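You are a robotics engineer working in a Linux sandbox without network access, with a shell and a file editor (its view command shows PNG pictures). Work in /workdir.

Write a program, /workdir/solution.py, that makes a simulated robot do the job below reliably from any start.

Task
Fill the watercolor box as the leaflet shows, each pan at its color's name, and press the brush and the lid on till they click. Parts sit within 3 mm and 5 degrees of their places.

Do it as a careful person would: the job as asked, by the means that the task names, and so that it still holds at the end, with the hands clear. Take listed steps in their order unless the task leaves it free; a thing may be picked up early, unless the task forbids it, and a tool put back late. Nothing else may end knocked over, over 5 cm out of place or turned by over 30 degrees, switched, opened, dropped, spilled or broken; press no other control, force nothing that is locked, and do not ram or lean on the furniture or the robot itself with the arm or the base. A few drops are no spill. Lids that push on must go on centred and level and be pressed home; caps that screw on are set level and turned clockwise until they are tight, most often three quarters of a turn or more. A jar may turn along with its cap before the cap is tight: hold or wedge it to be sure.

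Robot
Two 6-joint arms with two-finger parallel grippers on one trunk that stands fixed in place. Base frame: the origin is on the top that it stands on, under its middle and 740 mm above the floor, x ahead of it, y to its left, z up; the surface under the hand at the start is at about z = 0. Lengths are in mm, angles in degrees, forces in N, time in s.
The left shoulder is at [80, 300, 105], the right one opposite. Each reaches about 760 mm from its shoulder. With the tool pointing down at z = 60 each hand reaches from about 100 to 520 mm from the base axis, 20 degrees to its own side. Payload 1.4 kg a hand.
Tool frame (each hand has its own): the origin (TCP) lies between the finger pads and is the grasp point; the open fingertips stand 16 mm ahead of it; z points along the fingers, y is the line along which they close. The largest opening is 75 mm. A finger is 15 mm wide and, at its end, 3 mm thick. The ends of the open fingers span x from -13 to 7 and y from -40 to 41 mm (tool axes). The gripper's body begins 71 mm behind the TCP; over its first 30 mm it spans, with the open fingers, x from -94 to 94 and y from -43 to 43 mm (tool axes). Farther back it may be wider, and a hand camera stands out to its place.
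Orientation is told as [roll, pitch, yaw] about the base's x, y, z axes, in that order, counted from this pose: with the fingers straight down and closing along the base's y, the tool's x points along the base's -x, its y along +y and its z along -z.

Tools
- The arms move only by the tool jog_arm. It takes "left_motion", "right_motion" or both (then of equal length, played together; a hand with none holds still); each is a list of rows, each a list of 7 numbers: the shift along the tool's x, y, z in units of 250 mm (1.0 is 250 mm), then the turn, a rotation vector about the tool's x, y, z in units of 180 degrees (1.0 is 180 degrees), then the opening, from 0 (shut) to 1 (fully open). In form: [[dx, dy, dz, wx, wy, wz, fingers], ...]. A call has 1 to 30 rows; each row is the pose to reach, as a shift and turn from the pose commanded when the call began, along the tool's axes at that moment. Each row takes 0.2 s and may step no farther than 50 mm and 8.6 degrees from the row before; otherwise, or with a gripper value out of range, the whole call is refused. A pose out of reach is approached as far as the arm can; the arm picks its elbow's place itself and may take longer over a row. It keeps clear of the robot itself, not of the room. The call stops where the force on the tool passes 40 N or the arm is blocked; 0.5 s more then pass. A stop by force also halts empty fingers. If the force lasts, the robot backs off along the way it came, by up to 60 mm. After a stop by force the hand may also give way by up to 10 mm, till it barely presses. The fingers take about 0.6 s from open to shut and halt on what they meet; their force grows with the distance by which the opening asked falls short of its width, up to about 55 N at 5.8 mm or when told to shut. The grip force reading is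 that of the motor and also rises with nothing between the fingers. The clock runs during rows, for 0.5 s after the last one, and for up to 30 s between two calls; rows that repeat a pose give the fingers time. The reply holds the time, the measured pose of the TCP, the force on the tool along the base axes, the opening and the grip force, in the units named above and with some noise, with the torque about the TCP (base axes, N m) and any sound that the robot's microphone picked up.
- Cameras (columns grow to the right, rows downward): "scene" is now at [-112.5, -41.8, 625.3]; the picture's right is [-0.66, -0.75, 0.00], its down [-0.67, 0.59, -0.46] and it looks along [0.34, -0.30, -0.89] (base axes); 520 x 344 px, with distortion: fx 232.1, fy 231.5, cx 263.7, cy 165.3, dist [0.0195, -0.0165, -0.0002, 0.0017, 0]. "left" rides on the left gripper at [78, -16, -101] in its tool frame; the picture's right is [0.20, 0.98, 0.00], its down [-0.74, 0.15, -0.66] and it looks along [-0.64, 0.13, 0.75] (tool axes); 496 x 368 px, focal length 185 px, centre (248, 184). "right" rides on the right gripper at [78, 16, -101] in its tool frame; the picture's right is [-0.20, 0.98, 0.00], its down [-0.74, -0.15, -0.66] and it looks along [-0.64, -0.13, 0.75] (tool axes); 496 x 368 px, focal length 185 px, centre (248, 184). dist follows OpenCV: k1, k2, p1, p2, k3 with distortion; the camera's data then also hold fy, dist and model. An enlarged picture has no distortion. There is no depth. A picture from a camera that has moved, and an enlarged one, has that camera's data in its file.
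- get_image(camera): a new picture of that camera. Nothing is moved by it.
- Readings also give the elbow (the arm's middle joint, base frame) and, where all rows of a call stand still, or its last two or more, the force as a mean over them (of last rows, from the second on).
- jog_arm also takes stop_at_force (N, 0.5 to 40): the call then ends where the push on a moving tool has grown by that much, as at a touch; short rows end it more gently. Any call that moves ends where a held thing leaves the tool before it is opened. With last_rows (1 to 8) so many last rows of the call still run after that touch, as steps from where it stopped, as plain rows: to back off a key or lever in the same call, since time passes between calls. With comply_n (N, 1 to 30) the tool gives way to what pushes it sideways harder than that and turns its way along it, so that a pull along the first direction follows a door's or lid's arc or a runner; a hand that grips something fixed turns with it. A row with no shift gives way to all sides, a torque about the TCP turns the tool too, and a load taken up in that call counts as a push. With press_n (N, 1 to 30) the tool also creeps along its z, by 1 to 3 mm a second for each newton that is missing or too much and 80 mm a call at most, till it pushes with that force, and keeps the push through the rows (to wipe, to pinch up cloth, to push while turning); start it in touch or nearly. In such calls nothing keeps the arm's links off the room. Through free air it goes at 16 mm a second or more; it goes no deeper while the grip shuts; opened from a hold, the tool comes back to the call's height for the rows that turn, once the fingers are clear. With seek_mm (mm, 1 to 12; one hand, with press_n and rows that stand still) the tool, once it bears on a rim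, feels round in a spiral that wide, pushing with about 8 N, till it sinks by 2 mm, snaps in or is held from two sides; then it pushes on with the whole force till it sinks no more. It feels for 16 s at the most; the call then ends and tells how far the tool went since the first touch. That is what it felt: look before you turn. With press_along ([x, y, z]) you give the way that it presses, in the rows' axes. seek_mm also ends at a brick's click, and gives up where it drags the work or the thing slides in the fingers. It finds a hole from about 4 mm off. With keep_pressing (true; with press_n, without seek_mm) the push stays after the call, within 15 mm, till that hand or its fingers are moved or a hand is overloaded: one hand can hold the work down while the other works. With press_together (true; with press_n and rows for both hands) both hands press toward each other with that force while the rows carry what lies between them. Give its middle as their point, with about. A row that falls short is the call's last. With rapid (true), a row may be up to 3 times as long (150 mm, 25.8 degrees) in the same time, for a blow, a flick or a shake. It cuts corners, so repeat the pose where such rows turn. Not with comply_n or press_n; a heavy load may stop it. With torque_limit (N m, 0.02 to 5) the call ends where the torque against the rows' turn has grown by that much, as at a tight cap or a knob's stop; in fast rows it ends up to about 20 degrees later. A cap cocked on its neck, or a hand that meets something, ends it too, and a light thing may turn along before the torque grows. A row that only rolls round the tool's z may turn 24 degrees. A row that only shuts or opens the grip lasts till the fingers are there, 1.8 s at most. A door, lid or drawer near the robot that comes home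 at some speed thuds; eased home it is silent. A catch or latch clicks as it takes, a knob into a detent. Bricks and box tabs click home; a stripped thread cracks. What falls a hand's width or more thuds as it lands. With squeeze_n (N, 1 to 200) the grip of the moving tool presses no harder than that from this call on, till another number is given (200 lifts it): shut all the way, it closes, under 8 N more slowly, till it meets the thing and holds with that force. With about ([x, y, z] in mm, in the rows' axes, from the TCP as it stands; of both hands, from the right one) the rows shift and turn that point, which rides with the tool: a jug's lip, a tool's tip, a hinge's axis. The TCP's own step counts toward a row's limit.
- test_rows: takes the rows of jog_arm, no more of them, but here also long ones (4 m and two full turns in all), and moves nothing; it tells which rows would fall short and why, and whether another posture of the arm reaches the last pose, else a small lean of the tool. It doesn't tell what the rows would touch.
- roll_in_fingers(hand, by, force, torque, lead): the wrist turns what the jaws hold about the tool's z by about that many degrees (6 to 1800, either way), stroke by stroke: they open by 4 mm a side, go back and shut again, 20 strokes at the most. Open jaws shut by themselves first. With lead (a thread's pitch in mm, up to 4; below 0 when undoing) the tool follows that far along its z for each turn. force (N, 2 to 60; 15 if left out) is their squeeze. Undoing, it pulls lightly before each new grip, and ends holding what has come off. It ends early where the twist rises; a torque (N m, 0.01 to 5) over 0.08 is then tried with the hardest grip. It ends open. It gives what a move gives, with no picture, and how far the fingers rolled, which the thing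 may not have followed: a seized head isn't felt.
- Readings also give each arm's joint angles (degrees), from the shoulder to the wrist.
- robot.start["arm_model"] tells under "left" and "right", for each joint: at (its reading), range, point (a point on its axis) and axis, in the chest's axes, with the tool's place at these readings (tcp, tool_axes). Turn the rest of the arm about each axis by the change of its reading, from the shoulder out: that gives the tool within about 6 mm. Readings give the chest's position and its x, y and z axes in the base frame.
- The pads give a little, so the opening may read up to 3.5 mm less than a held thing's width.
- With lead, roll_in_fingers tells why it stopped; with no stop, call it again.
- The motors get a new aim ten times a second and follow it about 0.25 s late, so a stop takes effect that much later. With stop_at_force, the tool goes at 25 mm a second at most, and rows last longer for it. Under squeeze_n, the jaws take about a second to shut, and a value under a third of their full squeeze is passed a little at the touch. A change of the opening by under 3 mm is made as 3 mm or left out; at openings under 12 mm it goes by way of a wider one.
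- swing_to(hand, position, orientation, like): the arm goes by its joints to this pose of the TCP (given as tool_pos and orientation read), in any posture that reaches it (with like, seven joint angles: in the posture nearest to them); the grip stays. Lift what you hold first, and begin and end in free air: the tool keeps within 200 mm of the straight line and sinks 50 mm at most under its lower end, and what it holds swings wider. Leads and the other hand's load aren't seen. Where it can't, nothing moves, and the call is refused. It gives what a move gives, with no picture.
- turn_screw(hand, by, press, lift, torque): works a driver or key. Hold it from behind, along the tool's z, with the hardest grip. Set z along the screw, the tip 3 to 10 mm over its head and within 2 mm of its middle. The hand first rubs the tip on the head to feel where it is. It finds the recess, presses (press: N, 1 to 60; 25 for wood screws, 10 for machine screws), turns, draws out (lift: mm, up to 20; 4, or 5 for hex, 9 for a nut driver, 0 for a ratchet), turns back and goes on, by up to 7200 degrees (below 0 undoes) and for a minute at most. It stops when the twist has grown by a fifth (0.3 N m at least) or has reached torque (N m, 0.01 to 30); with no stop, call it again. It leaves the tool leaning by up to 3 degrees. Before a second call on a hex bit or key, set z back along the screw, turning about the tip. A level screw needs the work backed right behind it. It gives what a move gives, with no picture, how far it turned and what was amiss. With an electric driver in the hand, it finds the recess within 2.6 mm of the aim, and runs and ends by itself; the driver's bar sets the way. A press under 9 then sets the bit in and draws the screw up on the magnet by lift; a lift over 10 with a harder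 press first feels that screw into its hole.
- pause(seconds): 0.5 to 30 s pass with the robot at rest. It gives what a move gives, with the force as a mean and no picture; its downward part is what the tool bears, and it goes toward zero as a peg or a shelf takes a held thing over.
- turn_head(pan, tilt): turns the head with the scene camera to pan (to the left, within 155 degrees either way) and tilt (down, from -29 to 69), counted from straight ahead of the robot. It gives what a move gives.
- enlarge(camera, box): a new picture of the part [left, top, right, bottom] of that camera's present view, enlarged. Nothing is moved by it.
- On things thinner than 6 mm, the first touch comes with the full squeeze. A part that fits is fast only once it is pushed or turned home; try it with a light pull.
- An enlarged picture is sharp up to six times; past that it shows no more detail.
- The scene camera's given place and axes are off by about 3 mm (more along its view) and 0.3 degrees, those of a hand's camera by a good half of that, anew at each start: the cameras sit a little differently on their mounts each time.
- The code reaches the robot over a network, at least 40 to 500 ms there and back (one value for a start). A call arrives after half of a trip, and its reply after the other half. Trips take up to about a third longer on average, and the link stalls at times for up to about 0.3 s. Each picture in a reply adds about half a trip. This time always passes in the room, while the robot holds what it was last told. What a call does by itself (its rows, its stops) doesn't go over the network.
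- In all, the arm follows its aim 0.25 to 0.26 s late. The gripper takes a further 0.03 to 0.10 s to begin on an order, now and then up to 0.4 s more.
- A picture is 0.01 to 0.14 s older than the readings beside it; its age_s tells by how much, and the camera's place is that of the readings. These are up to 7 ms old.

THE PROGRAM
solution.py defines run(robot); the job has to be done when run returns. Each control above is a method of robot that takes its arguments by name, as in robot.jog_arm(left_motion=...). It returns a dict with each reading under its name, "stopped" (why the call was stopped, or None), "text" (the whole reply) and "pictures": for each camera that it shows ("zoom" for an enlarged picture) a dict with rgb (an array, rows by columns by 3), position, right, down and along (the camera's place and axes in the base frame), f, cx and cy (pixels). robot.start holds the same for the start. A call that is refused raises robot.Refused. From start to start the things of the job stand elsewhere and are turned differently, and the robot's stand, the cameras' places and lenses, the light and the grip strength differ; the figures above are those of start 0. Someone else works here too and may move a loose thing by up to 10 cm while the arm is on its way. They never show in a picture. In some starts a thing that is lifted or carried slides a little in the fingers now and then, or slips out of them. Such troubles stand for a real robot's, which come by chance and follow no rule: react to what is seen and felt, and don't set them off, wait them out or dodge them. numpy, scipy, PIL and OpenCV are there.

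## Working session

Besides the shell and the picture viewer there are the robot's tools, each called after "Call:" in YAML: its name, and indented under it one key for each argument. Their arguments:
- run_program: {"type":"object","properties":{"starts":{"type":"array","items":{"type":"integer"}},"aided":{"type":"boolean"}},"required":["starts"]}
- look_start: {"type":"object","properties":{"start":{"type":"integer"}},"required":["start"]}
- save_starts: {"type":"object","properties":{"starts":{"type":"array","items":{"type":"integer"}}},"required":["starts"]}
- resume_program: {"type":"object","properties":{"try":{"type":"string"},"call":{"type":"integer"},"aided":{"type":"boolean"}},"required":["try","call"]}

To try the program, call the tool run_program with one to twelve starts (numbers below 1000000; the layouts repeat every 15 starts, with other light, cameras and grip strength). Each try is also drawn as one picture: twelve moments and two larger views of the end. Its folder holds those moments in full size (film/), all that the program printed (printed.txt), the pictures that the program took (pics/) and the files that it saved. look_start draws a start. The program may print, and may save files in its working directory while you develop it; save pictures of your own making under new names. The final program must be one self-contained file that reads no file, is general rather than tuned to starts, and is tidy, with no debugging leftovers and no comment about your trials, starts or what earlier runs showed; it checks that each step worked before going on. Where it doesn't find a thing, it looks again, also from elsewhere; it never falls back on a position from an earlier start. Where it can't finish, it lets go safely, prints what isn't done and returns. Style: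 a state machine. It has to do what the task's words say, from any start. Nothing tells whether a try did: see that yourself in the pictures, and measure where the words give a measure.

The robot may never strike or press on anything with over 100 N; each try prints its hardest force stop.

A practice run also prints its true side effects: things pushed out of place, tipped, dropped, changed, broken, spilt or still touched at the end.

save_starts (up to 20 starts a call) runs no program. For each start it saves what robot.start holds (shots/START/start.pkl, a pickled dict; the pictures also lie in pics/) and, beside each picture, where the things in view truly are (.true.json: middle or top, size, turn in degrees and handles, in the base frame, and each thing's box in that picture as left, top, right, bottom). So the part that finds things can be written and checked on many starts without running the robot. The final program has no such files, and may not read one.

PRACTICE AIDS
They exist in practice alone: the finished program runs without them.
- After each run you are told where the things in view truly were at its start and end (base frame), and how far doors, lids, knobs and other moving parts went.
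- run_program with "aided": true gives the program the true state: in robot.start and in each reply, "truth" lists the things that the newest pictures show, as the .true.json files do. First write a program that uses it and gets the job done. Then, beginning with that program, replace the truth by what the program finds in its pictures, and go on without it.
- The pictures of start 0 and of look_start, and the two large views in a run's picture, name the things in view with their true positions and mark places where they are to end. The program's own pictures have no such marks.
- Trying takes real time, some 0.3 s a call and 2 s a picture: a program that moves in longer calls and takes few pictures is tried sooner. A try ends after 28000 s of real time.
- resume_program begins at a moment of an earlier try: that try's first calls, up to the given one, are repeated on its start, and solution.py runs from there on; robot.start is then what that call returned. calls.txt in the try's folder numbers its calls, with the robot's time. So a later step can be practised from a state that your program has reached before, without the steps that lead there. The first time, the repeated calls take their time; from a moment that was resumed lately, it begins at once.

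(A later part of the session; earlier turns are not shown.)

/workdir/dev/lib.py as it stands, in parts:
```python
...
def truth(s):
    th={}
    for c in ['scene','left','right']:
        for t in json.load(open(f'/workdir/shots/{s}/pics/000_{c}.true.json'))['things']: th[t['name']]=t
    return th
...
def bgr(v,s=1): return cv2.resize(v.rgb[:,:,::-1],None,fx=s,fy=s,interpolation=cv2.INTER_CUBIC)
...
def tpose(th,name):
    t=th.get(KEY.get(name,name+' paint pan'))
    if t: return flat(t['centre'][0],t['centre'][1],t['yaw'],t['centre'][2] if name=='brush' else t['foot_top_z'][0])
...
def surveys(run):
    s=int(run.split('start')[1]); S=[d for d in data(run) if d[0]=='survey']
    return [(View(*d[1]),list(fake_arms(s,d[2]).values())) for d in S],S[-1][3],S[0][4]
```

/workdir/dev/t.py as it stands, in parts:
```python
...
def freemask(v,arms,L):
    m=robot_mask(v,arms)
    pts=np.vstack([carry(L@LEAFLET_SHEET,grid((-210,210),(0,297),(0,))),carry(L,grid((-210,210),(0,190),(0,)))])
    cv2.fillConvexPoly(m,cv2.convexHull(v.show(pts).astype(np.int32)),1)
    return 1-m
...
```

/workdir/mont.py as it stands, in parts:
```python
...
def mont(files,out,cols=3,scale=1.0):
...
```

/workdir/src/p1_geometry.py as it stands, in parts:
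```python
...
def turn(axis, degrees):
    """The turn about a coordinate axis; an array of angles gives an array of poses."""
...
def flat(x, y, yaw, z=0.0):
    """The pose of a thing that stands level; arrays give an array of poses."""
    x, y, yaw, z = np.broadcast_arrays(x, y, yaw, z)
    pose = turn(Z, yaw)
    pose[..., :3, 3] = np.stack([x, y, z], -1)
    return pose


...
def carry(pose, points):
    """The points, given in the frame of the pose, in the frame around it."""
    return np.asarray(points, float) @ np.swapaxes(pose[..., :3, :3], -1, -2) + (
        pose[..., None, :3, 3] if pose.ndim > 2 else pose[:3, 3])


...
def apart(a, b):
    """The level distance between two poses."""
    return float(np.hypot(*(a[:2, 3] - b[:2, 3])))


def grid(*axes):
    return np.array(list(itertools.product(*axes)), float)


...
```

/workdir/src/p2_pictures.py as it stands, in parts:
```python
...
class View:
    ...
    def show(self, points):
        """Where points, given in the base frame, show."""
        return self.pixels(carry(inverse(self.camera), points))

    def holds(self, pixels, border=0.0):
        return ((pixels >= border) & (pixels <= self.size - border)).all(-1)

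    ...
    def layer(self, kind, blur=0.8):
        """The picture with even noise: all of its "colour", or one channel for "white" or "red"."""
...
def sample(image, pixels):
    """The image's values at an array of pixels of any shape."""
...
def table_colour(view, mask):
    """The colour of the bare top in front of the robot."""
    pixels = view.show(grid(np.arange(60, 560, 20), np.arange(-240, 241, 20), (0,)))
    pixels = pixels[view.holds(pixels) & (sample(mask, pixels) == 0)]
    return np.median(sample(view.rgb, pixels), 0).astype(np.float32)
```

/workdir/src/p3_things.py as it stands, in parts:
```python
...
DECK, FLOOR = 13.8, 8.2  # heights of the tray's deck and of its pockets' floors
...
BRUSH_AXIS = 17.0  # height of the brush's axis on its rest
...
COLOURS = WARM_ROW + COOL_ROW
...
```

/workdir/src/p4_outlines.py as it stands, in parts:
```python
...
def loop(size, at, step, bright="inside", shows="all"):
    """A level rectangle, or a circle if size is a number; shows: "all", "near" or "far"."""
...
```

```bash
cd /workdir/dev; cat x3.py x6.py feas.py t.py; ls ../runs
```

```text
def tz(E,p): return E.robot.truth[KEY.get(p.name,p.name+' paint pan')]
def snap(E,arm,tag,point=None,zoom=1):
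    v=arm.look(point,zoom); E.data.append(('snap',pack(v),tag,arm.pose,arm.width,{n:E.robot.pose(n) for n in ('lid','brush','tray')},getattr(arm,'held',None))); return v
def down(arm): return (arm.read_pose[:3,:3].T@(0,0,-1)).tolist()
def stroke(E,arm,c,lean,roll,opening,press,d,length):
    p=E.by['lid']; b=arm_base(arm.hand)[:3,3]; out=np.degrees(np.arctan2(*(c-b)[1::-1]))
    tool=flat(c[0],c[1],out,c[2])@turn(Y,-lean)@turn(Z,roll)@DOWN@shift(z=-16)
    q=arm.posture_for(shift(z=20)@tool)
    if not joint_room(q)>0: print('no reach',lean,roll); return
    if not E.go(arm,q,opening,skip=p): print('no way',lean,roll); return
    arm.slide(shift(z=5)@tool); F0=arm.force; z0=arm.pose[2,3]
    r=arm.play([arm.read_pose]*5,press_n=press,press_along=down(arm)); F1=arm.force; p0=arm.pose; P=arm.read_pose
    r2=arm.play([shift(*d*s)@P for s in np.arange(3,length+1,3)],press_n=press,press_along=down(arm)); F2=arm.force; mv=(arm.pose-p0)[:3,3]
    snap(E,arm,'dragged'); arm.play(between(arm.read_pose,shift(*(b-c)*(1,1,0)/70)@shift(z=35)@arm.read_pose,10)); E.robot.get_image(camera='scene')
    n=E.robot.pose('lid'); print('STROKE lean',lean,'roll',roll,'open',opening,'press',press,'dz %.1f'%(p0[2,3]-tool[2,3]),F1-F0,F2-F0,'tool',mv.round(0),'lid',(n-p.pose)[:3,3],round(yaw_of(n)-yaw_of(p.pose)),r['stopped'],r2['stopped']); p.pose=n
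    return r,r2
def near_tests(E,arm,V):
    p=E.by['lid']; sg=1
    for k,(lean,roll,opening,press) in enumerate(V):
        p.pose=E.robot.pose('lid'); b=arm_base(arm.hand)[:3,3]
        c=min(carry(p.pose,[(95,0,40),(-95,0,40)]),key=lambda c:np.linalg.norm(c-b)); d=(c-p.pose[:3,3])*(1,1,0); d/=np.linalg.norm(d)
        r=stroke(E,arm,c,lean,roll,opening,press,d*sg,24); sg=-sg
        if k==0 and r: print(said(r[0]),said(r[1]))
def far_tests(E,arm,V):
    p=E.by['lid']
    for k,(roll,opening,press) in enumerate(V):
        p.pose=E.robot.pose('lid'); b=arm_base(arm.hand)[:3,3]
        c=min(carry(p.pose,grid(np.linspace(-112,112,11),np.linspace(-52,52,5),(40,))),key=lambda c:np.linalg.norm(c-b)); d=(b-c)*(1,1,0); d/=np.linalg.norm(d)
        out=np.degrees(np.arctan2(*(c-b)[1::-1])); print('dist',np.hypot(*(c-b)[:2]))
        for lean in (20,30,40,50,60):
            tool=flat(c[0],c[1],out,c[2])@turn(Y,-lean)@turn(Z,roll)@DOWN@shift(z=-16)
            if joint_room(arm.posture_for(shift(z=20)@tool))>5: break
        stroke(E,arm,c,lean,roll,opening,press,d,24)
def tray_move(E,arm):
    E.sync(); best=None
    for tw in (0,180):
        for lean in (0,15,-15):
            tool=E.tray@shift(42.5,0,17)@turn(Z,tw)@turn(Y,-lean)@DOWN@shift(z=-16); q=arm.posture_for(shift(z=35)@tool)
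            if joint_room(q)>5 and best is None: best=tool,q
    assert E.go(arm,best[1],35); E.see_tray(arm); arm.slide(best[0]); arm.set_fingers(0,squeeze_n=40); print('w',arm.width)
    arm.slide(shift(30,-95*SIDE[arm.hand])@shift(z=0.5)@arm.pose,step=6); print(arm.force); arm.set_fingers(35); arm.slide(shift(z=50)@arm.pose); arm.look(); print('tray moved',(E.robot.pose('tray')-E.tray)[:3,3])
def rows_test(E,arm):
    p=E.by['vial']
    for yaw in (0,60,-60):
      for lean in (0,-20):
        b=arm_base(arm.hand)[:3,3]; c=p.pose[:3,3]; out=np.degrees(np.arctan2(*(c-b)[1::-1]))
        tool=flat(c[0],c[1],out,10)@turn(Y,-lean)@turn(Z,yaw)@DOWN@shift(z=-16); q=arm.posture_for(np.array([shift(z=60)@tool,tool]))
        if joint_room(q).min()>0:
            rows=[[*(motion_of(inverse(arm.read_pose)@x)/((250,)*3+(180,)*3)).tolist(),0.5] for x in tool_pose(arm.hand,q)]
            r=E.robot.test_rows(**{arm.hand+'_motion':rows}); print(yaw,lean,q[1].round(0),{k:v for k,v in r.items() if k not in('truth',)})
        else: print(yaw,lean,'no ik',q[1])
def run(robot):
    E=Exp(robot); t0=time.time(); x=round(E.tray[0,3]); print(x)
    try:
        E.fingers(); arm=E.near(); other=[a for a in E.arms.values() if a is not arm][0]; E.park(other,(0,)); E.calib(arm); E.sync()
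        if x==293: rows_test(E,arm); near_tests(E,arm,[(0,0,0,4),(0,0,0,4),(0,0,0,12),(0,0,0,12),(0,0,0,25),(0,0,0,25)])
        elif x in(239,211,210):
            if E.tray[1,3]>0: tray_move(E,arm)
            else: near_tests(E,arm,[(30,0,0,8),(30,0,0,8),(30,0,40,8),(30,0,40,8),(30,80,0,8),(30,80,0,8)])
        else: far_tests(E,arm,[(0,0,6),(0,0,15),(80,0,6),(80,0,15),(0,40,10),(80,0,28)])
    finally:
        E.save(); print('real',round(time.time()-t0)); print(' '*1500)
def snap(E,arm,tag,point=None,zoom=1):
    v=arm.look(point,zoom); E.data.append(('snap',pack(v),tag,arm.pose,arm.width,{n:E.robot.pose(n) for n in ('lid','brush','tray')},getattr(arm,'held',None))); return v
KK=np.array([200,200,110,10,10,8.])
TIP=[0,0,16]
def jac(hand,q):
    F=joint_frames(hand,q); p=carry(F[-1],TIP)
    return np.array([np.r_[np.cross(f[:3,a],p-f[:3,3])/1000,f[:3,a]] for f,a in zip(F,JOINT_AXES)])
def against(arm,pose,force):
    q=arm.posture_for(pose); return q+np.degrees(jac(arm.hand,q)[:,:3]@force/KK)
class Seq:
    def __init__(s,E,arm): s.E,s.arm,s.cmd=E,arm,arm.read_pose; s.log('start')
    def log(s,tag):
        a=s.arm; r=s.E.robot.last; w=np.r_[r[a.hand+'_ft_force'],r[a.hand+'_torque']]
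        s.E.data.append(('log',tag,joints_for(a.hand,s.cmd),a.joints,w,a.pose))
    def play(s,Q,tag):
        a=s.arm; P=tool_pose(a.hand,np.array(Q)); rows=[[*(motion_of(inverse(s.cmd)@p)/((250,)*3+(180,)*3)).tolist(),a.opening/75] for p in P]
        r=s.E.robot.jog_arm(**{a.hand+'_motion':rows}); a.note(r); s.cmd=P[-1]; s.log(tag)
        if r['stopped']: print('STOP',r['stopped'][:70]); s.cmd=a.read_pose; a.slide(shift(z=50)@a.pose); raise Trouble('stop')
def attempt(E,arm,roll,opening,lean,press,way,length):
    p=E.by['lid']; E.robot.get_image(camera='scene'); p.pose=E.robot.pose('lid'); b=arm_base(arm.hand)[:3,3]
    best=None; score=-1e9
    L=grid(np.linspace(-120,120,61),np.linspace(-60,60,31),(38,)); ins=np.minimum(130.5-abs(L[:,0]),70.5-abs(L[:,1])); pts=carry(p.pose,L); r=np.hypot(*(pts-b)[:,:2].T); keep=(r<r.min()+45)&(ins<30)
    pts,ins,r=pts[keep],ins[keep],r[keep]; out=np.degrees(np.arctan2(*(pts-b)[:,1::-1].T)); B=hand_balls(arm.hand,opening)
    for sg in (1,-1):
        R=flat(pts[:,0],pts[:,1],out,38)@turn(Y,-lean)@turn(Z,roll*sg)@DOWN
        tip=np.array([-4*np.sign(R[0,2,0]) if roll<85 else 0,np.sign(R[0,2,1])*opening/2,16]); tool=R@shift(*-tip)
        q=arm.posture_for(np.array([shift(z=30)@tool,tool,shift(z=8)@tool]))
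        ok=(joint_room(q).min(0)>8)&(q[...,2].min(0)>42)&(E.room(arm,p).left_at(q,B).min(0)>0)&(E.room(arm).left_at(q[2],B)>3)
        sc=np.where(ok,np.minimum(ins,22)-r/6,-1e9); i=sc.argmax()
        if sc[i]>score: score=sc[i]; best=pts[i],tool[i],q[:,i],tip; info='ins %d sg %d elbow %d'%(ins[i],sg,q[1,i,2])
    if best is None: print('no pose',roll,opening,lean); return
    c,tool,q,TIP[:]=best
    if not E.go(arm,q[0],opening): print('no way'); return
    arm.slide(shift(z=12)@tool); F0=arm.force; snap(E,arm,'drag hover'); S=Seq(E,arm)
    d=(b-c)*(1,1,0); d/=np.linalg.norm(d); d=turn(Z,way)[:3,:3]@d; N=np.array([0,0,-press]); pull=0.3*press
    S.play([against(arm,shift(z=h)@tool,N*0) for h in (6,0)]+[against(arm,tool,N*k) for k in np.r_[np.linspace(0,1,8)[1:],1]],'pressed'); snap(E,arm,'pressed'); p0=arm.pose; F1=arm.force
    log=[]; loc=carry(inverse(p.pose),c)
    for a0 in (0,length/2):
        S.play([against(arm,shift(*d*s)@tool,N+d*pull*min(1,s/15)) for s in a0+np.linspace(0,length/2,7)[1:]],'dragged'); E.robot.get_image(camera='scene')
        log.append('%.0f F%.0f/%.0f'%((carry(E.robot.pose('lid'),loc)-c)@d,-(arm.force-F0)@d,(arm.force-F0)[2]))
    snap(E,arm,'dragged'); end=shift(*d*length)@tool
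    S.play([against(arm,end,(N+d*pull)*k) for k in (.75,.5,.25,0)]+[against(arm,shift(z=h)@end,N*0) for h in (10,20,30,40,40,40)],'up'); E.robot.get_image(camera='scene')
    n=E.robot.pose('lid')
    print(info,'r%d'%np.hypot(*(c-b)[:2]),'roll',roll,'open',opening,'lean',lean,'N',press,'way',way,'F',(F1-F0).round(),*log,'end %.0f'%((carry(n,loc)-c)@d),round(yaw_of(n)-yaw_of(p.pose)))
def push_back(E,arm,back):
    p=E.by['lid']; p.pose=E.robot.pose('lid'); b=arm_base(arm.hand)[:3,3]
    c=min(carry(p.pose,grid((-45,45),(-70.5,70.5),(15,))),key=lambda c:np.linalg.norm(c-b)); out=np.degrees(np.arctan2(*(c-b)[1::-1]))
    tool=flat(c[0],c[1],out,22)@turn(Y,-62)@turn(Z,90)@DOWN@shift(z=-16)
    if E.go(arm,arm.posture_for(shift(-18,0,25)@tool),0):
        arm.slide(shift(-18)@tool,shift(back-5)@tool,shift(back-25,0,35)@tool,step=6); E.robot.get_image(camera='scene')
def run(robot):
    E=Exp(robot); t0=time.time(); x=round(E.tray[0,3])
    try:
        for a in E.arms.values(): E.park(a,(0,))
        arm=E.arms['right']; arm.find_fingertips(arm.look(carry(arm.pose,(0,0,8)),2.5))
        E.calib(arm); E.sync(); E.y0=E.robot.pose('lid')[1,3]
        V=[(90,32,50),(65,36,50),(70,32,55),(60,38,48)]; x0=E.robot.pose('lid')[0,3]
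        for press in (8,5,11):
            for v in V:
                try:
                    attempt(E,arm,*v,press,0,44)
                    back=x0-E.robot.pose('lid')[0,3]
                    if back>15: push_back(E,arm,back)
                except Trouble as e: print(v,e)
        robot.turn_head(pan=150,tilt=-20); robot.get_image(camera='scene')
    finally:
        E.save(); print('real',round(time.time()-t0))
from lib import *
LF=pickle.load(open('leaflets.pkl','rb'))
def layout(s):
    th=truth(s); parts=job_parts()
    for p in parts:
        p.pose=tpose(th,p.name)
    by={p.name:p for p in parts}
    if s==5: by['purple'].pose=flat(109,385,20)
    if s==10: by['brush'].pose=flat(495,129,5,17)
    L=LF[s]; L=L[0] if isinstance(L,tuple) else L
    if np.shape(L)!=(4,4): L=flat(*L[:3])
    return parts,tpose(th,'tray'),L,fake_arms(s)
def room_of(arm,arms,parts,tray,L,skip=None):
    B=blocks_of('tray',tray)+blocks_of('leaflet',L)
    for p in parts:
        if p.pose is not None and p is not skip: B+=blocks_of(p.kind,p.pose)
    o=[a for a in arms.values() if a is not arm][0].balls()
    return Room(arm,B,(np.vstack([o[0],POLE_BALLS[:,:3]]),np.r_[o[1],POLE_BALLS[:,3]]))
if __name__=='__main__':
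  for s in range(15):
    parts,tray,L,arms=layout(s); out=[]
    for a in arms.values():
        t0=time.time(); r=room_of(a,arms,parts,tray,L); b=hand_balls(a.hand,75)
        w=r.route(PARKED,b,30); out.append(f'{r.left_at([a.joints,PARKED],b).round()} {None if w is None else len(w)} {time.time()-t0:.1f}s'); a.joints=PARKED
    t0=time.time()
    for p in parts:
        if p.pose is None: out.append(p.name+'?'); continue
        c={}
        for a in arms.values():
            r=room_of(a,arms,parts,tray,L,p); A=grip_costs(r,p.kind,p.pose,12,1).min(1); B=grip_costs(r,p.kind,tray@p.seat,4,.3).min(1); G=np.array([g.cost for g in grips(p.kind)])
            c[a.hand[0]]=((A+B+G).min(),(A+G).min(),(B+G).min())
        h=min(c,key=lambda h:c[h][0])
        out.append(f'{p.name[:3]}:{h}{c[h][0]:.0f}' if np.isfinite(c[h][0]) else f'{p.name[:3]}:X'+str({h:np.round(v[1:]).tolist() for h,v in c.items()}))
        p.pose=tray@p.seat
    print(s,*out,f'{time.time()-t0:.0f}s')
from lib import *
def freemask(v,arms,L):
    m=robot_mask(v,arms)
    pts=np.vstack([carry(L@LEAFLET_SHEET,grid((-210,210),(0,297),(0,))),carry(L,grid((-210,210),(0,190),(0,)))])
    cv2.fillConvexPoly(m,cv2.convexHull(v.show(pts).astype(np.int32)),1)
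    return 1-m
if __name__=='__main__':
  for s in (15,16,18,20,23):
    V,th,L=surveys(f'014_start{s}'); v,arms=V[1]; t0=time.time()
    sal=standing_out(v,freemask(v,arms,L)); out=[]
    if s==15: cv2.imwrite('/workdir/pics/m.png',np.where((sal>0.3)[...,None],bgr(v),bgr(v)//3))
    for kind in SEARCHES:
        t0=time.time(); P=likely_poses(v,sal,kind,17 if kind=='brush' else 0)
        for n in (COLOURS if kind=='pan' else (kind,)):
            d=[apart(p,tpose(th,n)) for p in P]; out.append(f'{n[:4]}:{np.argmin(d)}/{min(d):.0f}')
        out.append(f'({time.time()-t0:.1f}s)')
    print(s,*out)
002_start1
003_start5
004_start0
005_start4
005_start5
006_start5
006_start7
007_start0
007_start10
008_start0
009_start0
009_start4
010_start0
010_start4
011_start0
011_start2
011_start3
011_start4
011_start5
011_start6
011_start7
011_start9
012_start0
012_start3
012_start5
012_start6
012_start7
013_start2
013_start4
013_start6
013_start7
014_start15
014_start16
014_start17
014_start18
014_start19
014_start20
014_start22
014_start23
014_start25
014_start27
014_start28
015_start2
015_start4
015_start6
015_start7
016_start2
016_start4
016_start6
016_start7
017_start2
017_start4
017_start6
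018_start4
018_start7
```

```bash
cd /workdir; cat mont.py; cd dev; cat > v1.py <<'E'
from lib import *
ims=[]
for s in (15,16,17,20):
    V,th,L=surveys(f'014_start{s}'); print(s,len(V),V[0][0].size,V[0][0].focal)
    ims.append(cv2.resize(bgr(V[1][0]),None,fx=.62,fy=.62,interpolation=cv2.INTER_AREA))
h=min(i.shape[0] for i in ims); w=min(i.shape[1] for i in ims); ims=[i[:h,:w] for i in ims]
cv2.imwrite('/workdir/pics/m.png',np.vstack([np.hstack(ims[:2]),np.hstack(ims[2:])]))
print(json.dumps(truth(0),indent=0)[:1500])
E
python3 v1.py
```

```text
import sys,cv2,numpy as np
def mont(files,out,cols=3,scale=1.0):
    ims=[cv2.imread(f) if isinstance(f,str) else f for f in files]
    h=max(i.shape[0] for i in ims); w=max(i.shape[1] for i in ims)
    rows=(len(ims)+cols-1)//cols
    m=np.zeros((rows*h,cols*w,3),np.uint8)
    for k,i in enumerate(ims):
        m[k//cols*h:k//cols*h+i.shape[0],k%cols*w:k%cols*w+i.shape[1]]=i
    if scale!=1: m=cv2.resize(m,None,fx=scale,fy=scale,interpolation=cv2.INTER_CUBIC if scale>1 else cv2.INTER_AREA)
    cv2.imwrite(out,m)
if __name__=='__main__':
    mont(sys.argv[4:],sys.argv[1],int(sys.argv[2]),float(sys.argv[3]))
15 2 [1280  857] 517.3
16 2 [1289  861] 623.9
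17 2 [1290  861] 657.7
20 2 [1288  860] 600.5
{
"watercolor tray": {
"name": "watercolor tray",
"centre": [
293.0,
-309.0,
14.0
],
"size": [
262.0,
142.0,
28.0
],
"yaw": -90.0,
"tilt": 0,
"foot_top_z": [
0.0,
28.0
],
"box": [
56,
0,
361,
104
]
},
"yellow paint pan": {
"name": "yellow paint pan",
"centre": [
185.0,
10.0,
7.0
],
"size": [
24.0,
36.0,
14.0
],
"yaw": -116.0,
"tilt": 0,
"foot_top_z": [
0.0,
14.0
]
},
"orange paint pan": {
"name": "orange paint pan",
"centre": [
109.0,
-27.0,
7.0
],
"size": [
24.0,
36.0,
14.0
],
"yaw": -58.0,
"tilt": 0,
"foot_top_z": [
0.0,
14.0
]
},
"red paint pan": {
"name": "red paint pan",
"centre": [
260.0,
-6.0,
7.0
],
"size": [
24.0,
36.0,
14.0
],
"yaw": 47.0,
"tilt": 0,
"foot_top_z": [
0.0,
14.0
]
},
"pink paint pan": {
"name": "pink paint pan",
"centre": [
267.0,
71.0,
7.0
],
"size": [
24.0,
36.0,
14.0
],
"yaw": 133.0,
"tilt": 0,
"foot_top_z": [
0.0,
14.0
]
},
"purple paint pan": {
"name": "purple paint pan",
"centre": [
109.0,
43.0,
7.0
],
"size": [
24.0,
36.0,
14.0
],
"yaw": 160.0,
"tilt": 0,
"foot_top_z": [
0.0,
14.0
]
},
"blue paint pan": {
"name": "blue paint pan",
"centre": [
439.0,
-116.0,
7.0
],
"size": [
24.0,
36.0,
14.0
],
"yaw": -81.0,
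"tilt": 0,
"foot_top_z": [
0.0,
14.0
],
"box": [
375,
101,
406,
137
]
},
"teal paint pan": {
"name": "teal paint pan",
"centre": [
318.0,
-84.0,
7.0
],
"size": [
24.0,
36.0,
14.0
],
"yaw": -160.0,
"tilt": 0,
"foot_top_z": [
0.0,
14.0
],
"box": [
442,
0,
461,
6
]
},
"green paint pan": {
"name": "green paint pan",
"centre": [
189.0,
-204.0,
7.0
```

View /workdir/pics/m.png

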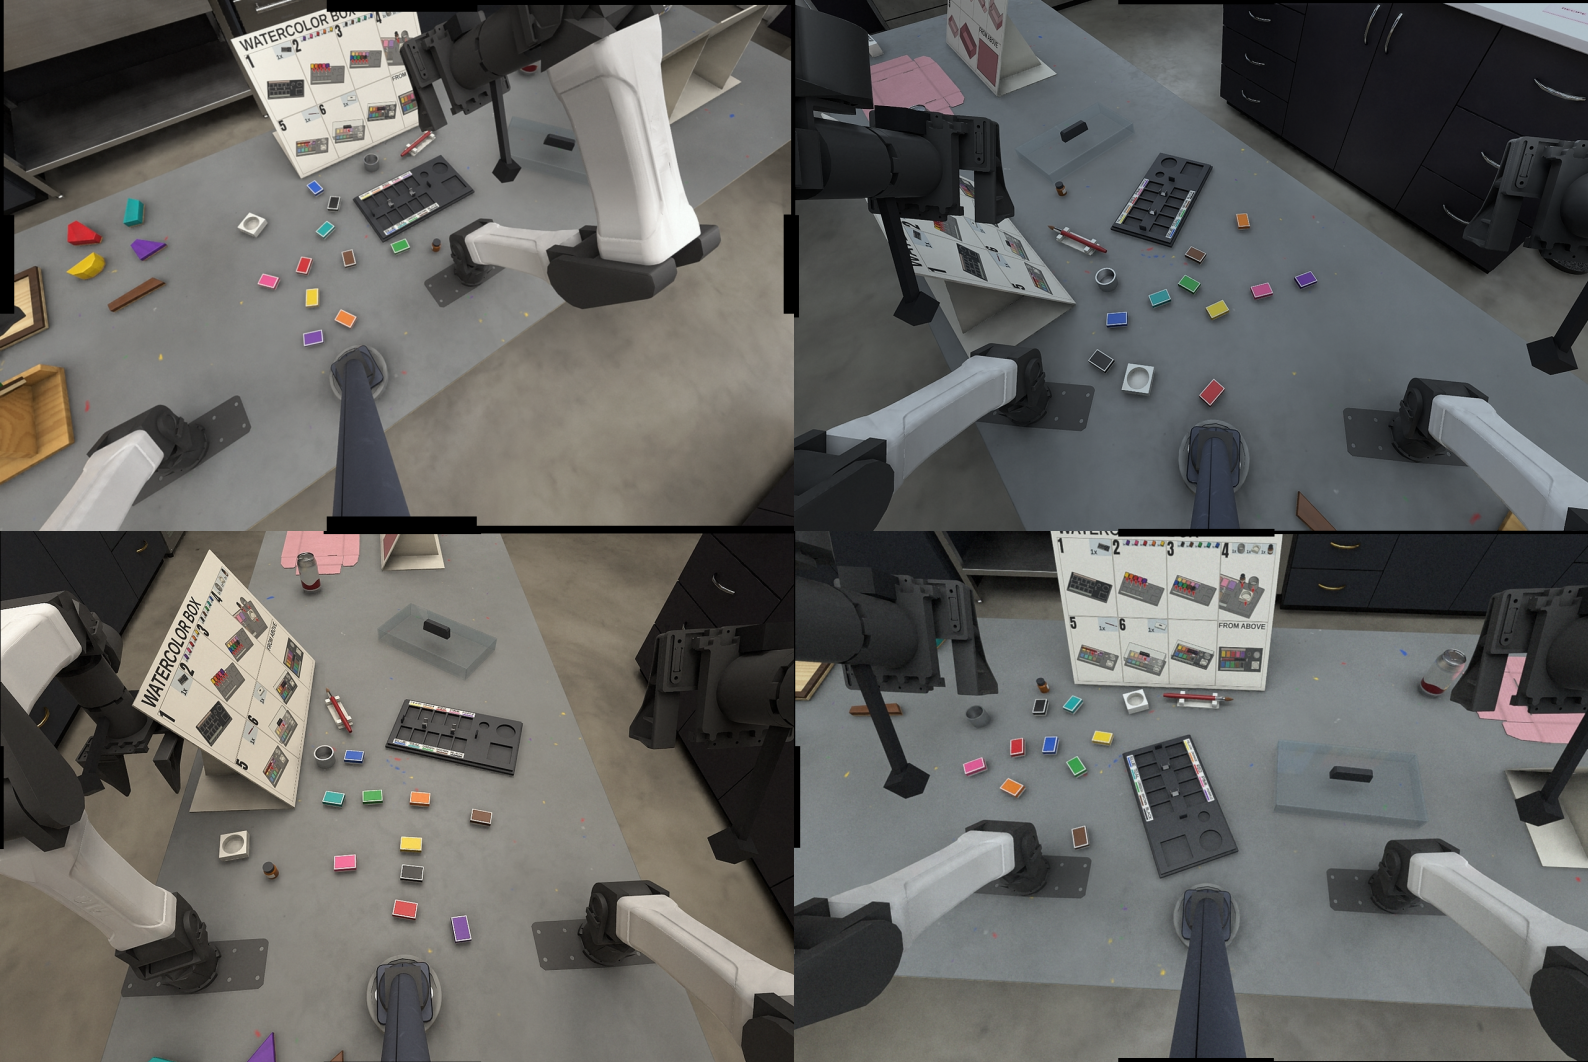

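```bash
cd /workdir; cat > src/p4b_finding.py <<'E'
# ---------------------------------------------------------------------------------------------
# Finding things on the table
# ---------------------------------------------------------------------------------------------

def features(view, table):
    """Maps from 0 to 1 of what a picture shows; table is the colour of the bare top."""
    roots, white = view.layer("colour", 0.6), view.layer("white", 0.6)
    ground = np.sqrt(table + 5)
    shades = roots / ground
    least, most = shades.min(2), shades.max(2)
    square = np.ones((5, 5), np.uint8)
    maps = {
        "line": cv2.morphologyEx(white, cv2.MORPH_TOPHAT, square),
        "edge": cv2.morphologyEx(white, cv2.MORPH_GRADIENT, square[2:, 2:]) / 1.5,
        "light": (least - 1.03) / 0.12,
        "dark": (0.9 - most) / 0.2,
        "dim": (0.92 - least) / 0.2,
        "red": (shades[..., 0] - shades[..., 1] - 0.06) / 0.15,
        "bare": np.minimum((0.1 - most + least) / 0.04, (0.25 - abs(least - 0.95)) / 0.08),
    }
    maps = {name: np.clip(image, 0, 1) for name, image in maps.items()}
    return maps | {"not " + name: 1 - image for name, image in maps.items()}


def ring(size, step):
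    return loop(size, (0, 0, 0), step)[:, :2]


def patch(size, at, step):
    return grid(*[np.arange(step - s, s, 2 * step) / 2 for s in size]) + at


@dataclass
class Pattern:
    """How a kind of thing looks from above: features, each with the points where it shows."""
    z: float  # the height of these points
    step: float
    yaws: range
    count: int  # how many of the likeliest places to look into
    marks: list


PATTERNS = {
    "tray": Pattern(DECK, 4, range(0, 360, 4), 3, [
        ("dark", patch((250, 90), (0, 0), 8)), ("dark", patch((80, 130), (85, 0), 8)),
        ("not dark", patch((140, 8), (-44, 58), 4)), ("not dark", patch((140, 8), (-44, -58), 4)),
        ("not dark", ring((290, 170), 8))]),
    "pan": Pattern(14, 1.5, range(0, 180, 10), 16, [
        ("line", side) for side in np.split(ring((22.5, 34.5), 1.15), [20, 50, 70])] + [
        ("not line", patch((12, 24), (0, 0), 1.5))]),
    "vial": Pattern(25, 2, range(1), 6, [
        ("dim", ring(9, 2)), ("red", patch((24, 24), (0, 0), 2)), ("not dim", ring(54, 3)),
        ("dark", patch((14, 14), (0, 0), 2))]),
    "cup": Pattern(28, 1.5, range(1), 8, [
        ("edge", arc) for arc in np.array_split(ring(35, 1.5), 4)] + [("bare", ring(84, 3))]),
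    "dish": Pattern(18, 2, range(0, 90, 10), 4, [
        ("light", side) for side in np.split(ring((40, 40), 2), 4)] + [
        ("not light", ring((64, 64), 3))]),
    "brush": Pattern(BRUSH_AXIS, 2, range(0, 360, 3), 4, [
        ("red", patch((50, 4), (x, 0), 2)) for x in (-42, 8)] + [
        ("not red", patch((100, 4), (-17, y), 2)) for y in (14, -14)]),
    "lid": Pattern(52, 3, range(0, 180, 6), 5, [
        ("dark", patch((30, 9), (x, 0), 3)) for x in (-17, 17)] + [
        ("not dark", ring((100, 50), 3))]),
}


def likely_poses(view, maps, free, kind, area):
    """The level poses in an area (two corners) at which the picture looks most like a kind."""
    pattern = PATTERNS[kind]
    xs, ys = (np.arange(low, high, pattern.step) for low, high in np.transpose(area))
    pixels = view.show(np.stack(np.meshgrid(xs, ys, pattern.z, indexing="ij"), -1)[:, :, 0])
    seen = sample(free, pixels) * view.holds(pixels)
    plans = {name: np.where(seen, sample(maps[name], pixels), np.float32(0.3 * ("not" in name)))
             for name, _ in pattern.marks}
    best, yaws = np.zeros(seen.shape), np.zeros(seen.shape)
    for yaw in pattern.yaws:
        scores = 1.0
        for name, points in pattern.marks:
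            cells = np.round(points @ turn(Z, yaw)[:2, :2].T / pattern.step).astype(int)
            half = abs(cells).max(0)
            kernel = np.zeros(2 * half + 1, np.float32)
            np.add.at(kernel, tuple((cells + half).T), 1 / len(cells))
            scores = scores * cv2.filter2D(plans[name], -1, kernel)
        yaws[scores > best] = yaw
        best = np.maximum(best, scores)
    poses, near = [], int(22 / pattern.step)
    while len(poses) < pattern.count and best.max() > 0.01:
        i, j = np.unravel_index(best.argmax(), best.shape)
        poses.append((flat(xs[i], ys[j], yaws[i, j], BRUSH_AXIS * (kind == "brush")),best.max()))
        best[max(i - near, 0):i + near, max(j - near, 0):j + near] = 0
    return poses
E
cd dev; cat > t4.py <<'E'
from lib import *
from t import freemask
for s in (15,16,17,18,19,20,22,23,25,27,28):
    V,th,L=surveys(f'014_start{s}'); v,arms=V[1]; t0=time.time()
    free=freemask(v,arms,L); maps=features(v,table_colour(v,1-free)); out=[]
    for kind in PATTERNS:
        t0=time.time(); P=likely_poses(v,maps,free,kind,((-60,-900),(900,900)))
        T=[tpose(th,n) for n in (COLOURS if kind=='pan' else (kind,))]; T=[t for t in T if t is not None]
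        ok=[min([apart(p,t) for t in T]+[99])<12 for p,_ in P]
        good=[c for (p,c),o in zip(P,ok) if o]; bad=[c for (p,c),o in zip(P,ok) if not o]
        out.append(f'{kind}:{len(good)}/{len(T)} {min(good+[9]):.2f}|{max(bad+[0]):.2f} ({time.time()-t0:.1f})')
    print(s,*out)
E
python3 t4.py
```

```text
15 tray:1/1 0.68|0.45 (3.4) pan:10/10 0.61|0.14 (2.8) vial:0/1 9.00|0.20 (0.1) cup:1/1 0.75|0.92 (0.3) dish:1/1 0.97|0.02 (0.9) brush:0/1 9.00|1.00 (8.8) lid:0/1 9.00|0.71 (0.7)
16 tray:1/1 0.42|0.28 (3.0) pan:10/10 0.38|0.14 (2.2) vial:0/1 9.00|0.18 (0.1) cup:1/1 1.00|0.55 (0.2) dish:1/1 0.72|0.00 (0.8) brush:0/1 9.00|1.00 (7.4) lid:0/1 9.00|1.00 (0.6)
17 tray:1/1 0.26|0.20 (2.5) pan:10/10 0.21|0.29 (2.2) vial:1/1 0.10|0.14 (0.1) cup:1/1 0.97|0.84 (0.2) dish:1/1 0.84|0.01 (0.7) brush:1/1 1.00|1.00 (7.6) lid:1/1 0.99|0.80 (0.6)
18 tray:1/1 0.62|0.42 (2.5) pan:10/10 0.53|0.06 (2.2) vial:0/1 9.00|0.20 (0.1) cup:1/1 0.55|0.95 (0.2) dish:1/1 0.92|0.01 (0.7) brush:1/1 1.00|1.00 (7.3) lid:0/1 9.00|0.65 (0.6)
19 tray:2/1 0.33|0.33 (2.6) pan:10/10 0.34|0.17 (2.2) vial:0/1 9.00|0.22 (0.1) cup:1/1 0.99|0.77 (0.2) dish:1/1 0.75|0.51 (0.7) brush:1/1 0.80|1.00 (7.2) lid:0/1 9.00|0.93 (0.6)
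20 tray:1/1 0.41|0.35 (2.4) pan:9/9 0.59|0.11 (2.1) vial:1/1 0.18|0.33 (0.1) cup:1/1 0.63|0.98 (0.2) dish:1/1 0.90|0.48 (0.7) brush:1/1 1.00|1.00 (7.3) lid:1/1 1.00|0.64 (0.6)
22 tray:0/1 9.00|0.42 (2.6) pan:10/10 0.46|0.12 (2.1) vial:1/1 0.05|0.16 (0.1) cup:1/1 1.00|0.91 (0.2) dish:1/1 0.83|0.00 (0.7) brush:1/1 1.00|1.00 (7.3) lid:0/1 9.00|0.92 (0.6)
23 tray:1/1 0.65|0.46 (3.1) pan:10/10 0.53|0.08 (2.8) vial:0/1 9.00|0.18 (0.1) cup:1/1 0.98|0.91 (0.3) dish:1/1 0.70|0.03 (0.9) brush:1/1 1.00|1.00 (7.2) lid:0/1 9.00|0.71 (0.6)
25 tray:1/1 0.27|0.22 (2.4) pan:10/10 0.38|0.21 (2.1) vial:0/1 9.00|0.11 (0.1) cup:1/1 0.96|0.89 (0.2) dish:1/1 0.77|0.33 (0.7) brush:0/1 9.00|0.13 (7.9) lid:0/1 9.00|0.84 (0.7)
27 tray:1/1 0.82|0.53 (2.7) pan:10/10 0.45|0.10 (2.4) vial:0/1 9.00|0.23 (0.1) cup:1/1 0.79|0.93 (0.3) dish:0/1 9.00|0.97 (0.8) brush:1/1 1.00|1.00 (8.3) lid:0/1 9.00|0.63 (0.7)
28 tray:0/1 9.00|0.41 (2.9) pan:10/10 0.76|0.08 (2.4) vial:0/1 9.00|0.20 (0.1) cup:1/1 0.92|0.93 (0.3) dish:1/1 0.96|0.02 (0.9) brush:1/1 1.00|1.00 (8.3) lid:0/1 9.00|0.63 (0.7)
```

```bash
cd /workdir/dev; cat > t5.py <<'E'
from lib import *
from t import freemask
rows=[];big=[]
for s in (15,16,17,18,19,20,22,23,25,27,28):
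    V,th,L=surveys(f'014_start{s}'); v,arms=V[1]
    free=freemask(v,arms,L); tc=table_colour(v,1-free); maps=features(v,tc); row=[]
    for n,z in (('vial',15),('cup',15),('lid',50),('brush',0),('dish',9),('tray',14)):
        t=tpose(th,n); u=v.show(carry(t,(0,0,z))) if t is not None else np.array([50,50]); k={'vial':25,'cup':35,'lid':50,'brush':70,'dish':35,'tray':130}[n]
        c=cv2.getRectSubPix(bgr(v),(2*k,2*k),tuple(float(x) for x in u)); row.append(cv2.resize(c,(130,130),interpolation=cv2.INTER_CUBIC))
    rows.append(np.vstack(row)); print(s,tc)
    big.append(cv2.resize(np.dstack([maps['bare']*free,maps['dark'],maps['red']])*255,(400,268),interpolation=cv2.INTER_AREA).astype(np.uint8))
cv2.imwrite('/workdir/pics/m.png',np.hstack(rows)); mont(big,'/workdir/pics/m2.png',4)
E
python3 t5.py
```

```text
15 [132. 132. 129.]
16 [ 97. 105. 110.]
17 [139. 136. 128.]
18 [144. 135. 128.]
19 [149.5 150.  148. ]
20 [118. 124. 126.]
22 [140. 140. 138.]
23 [135. 126. 122.]
25 [149. 150. 143.]
27 [142. 138. 133.]
28 [139. 135. 127.]
```

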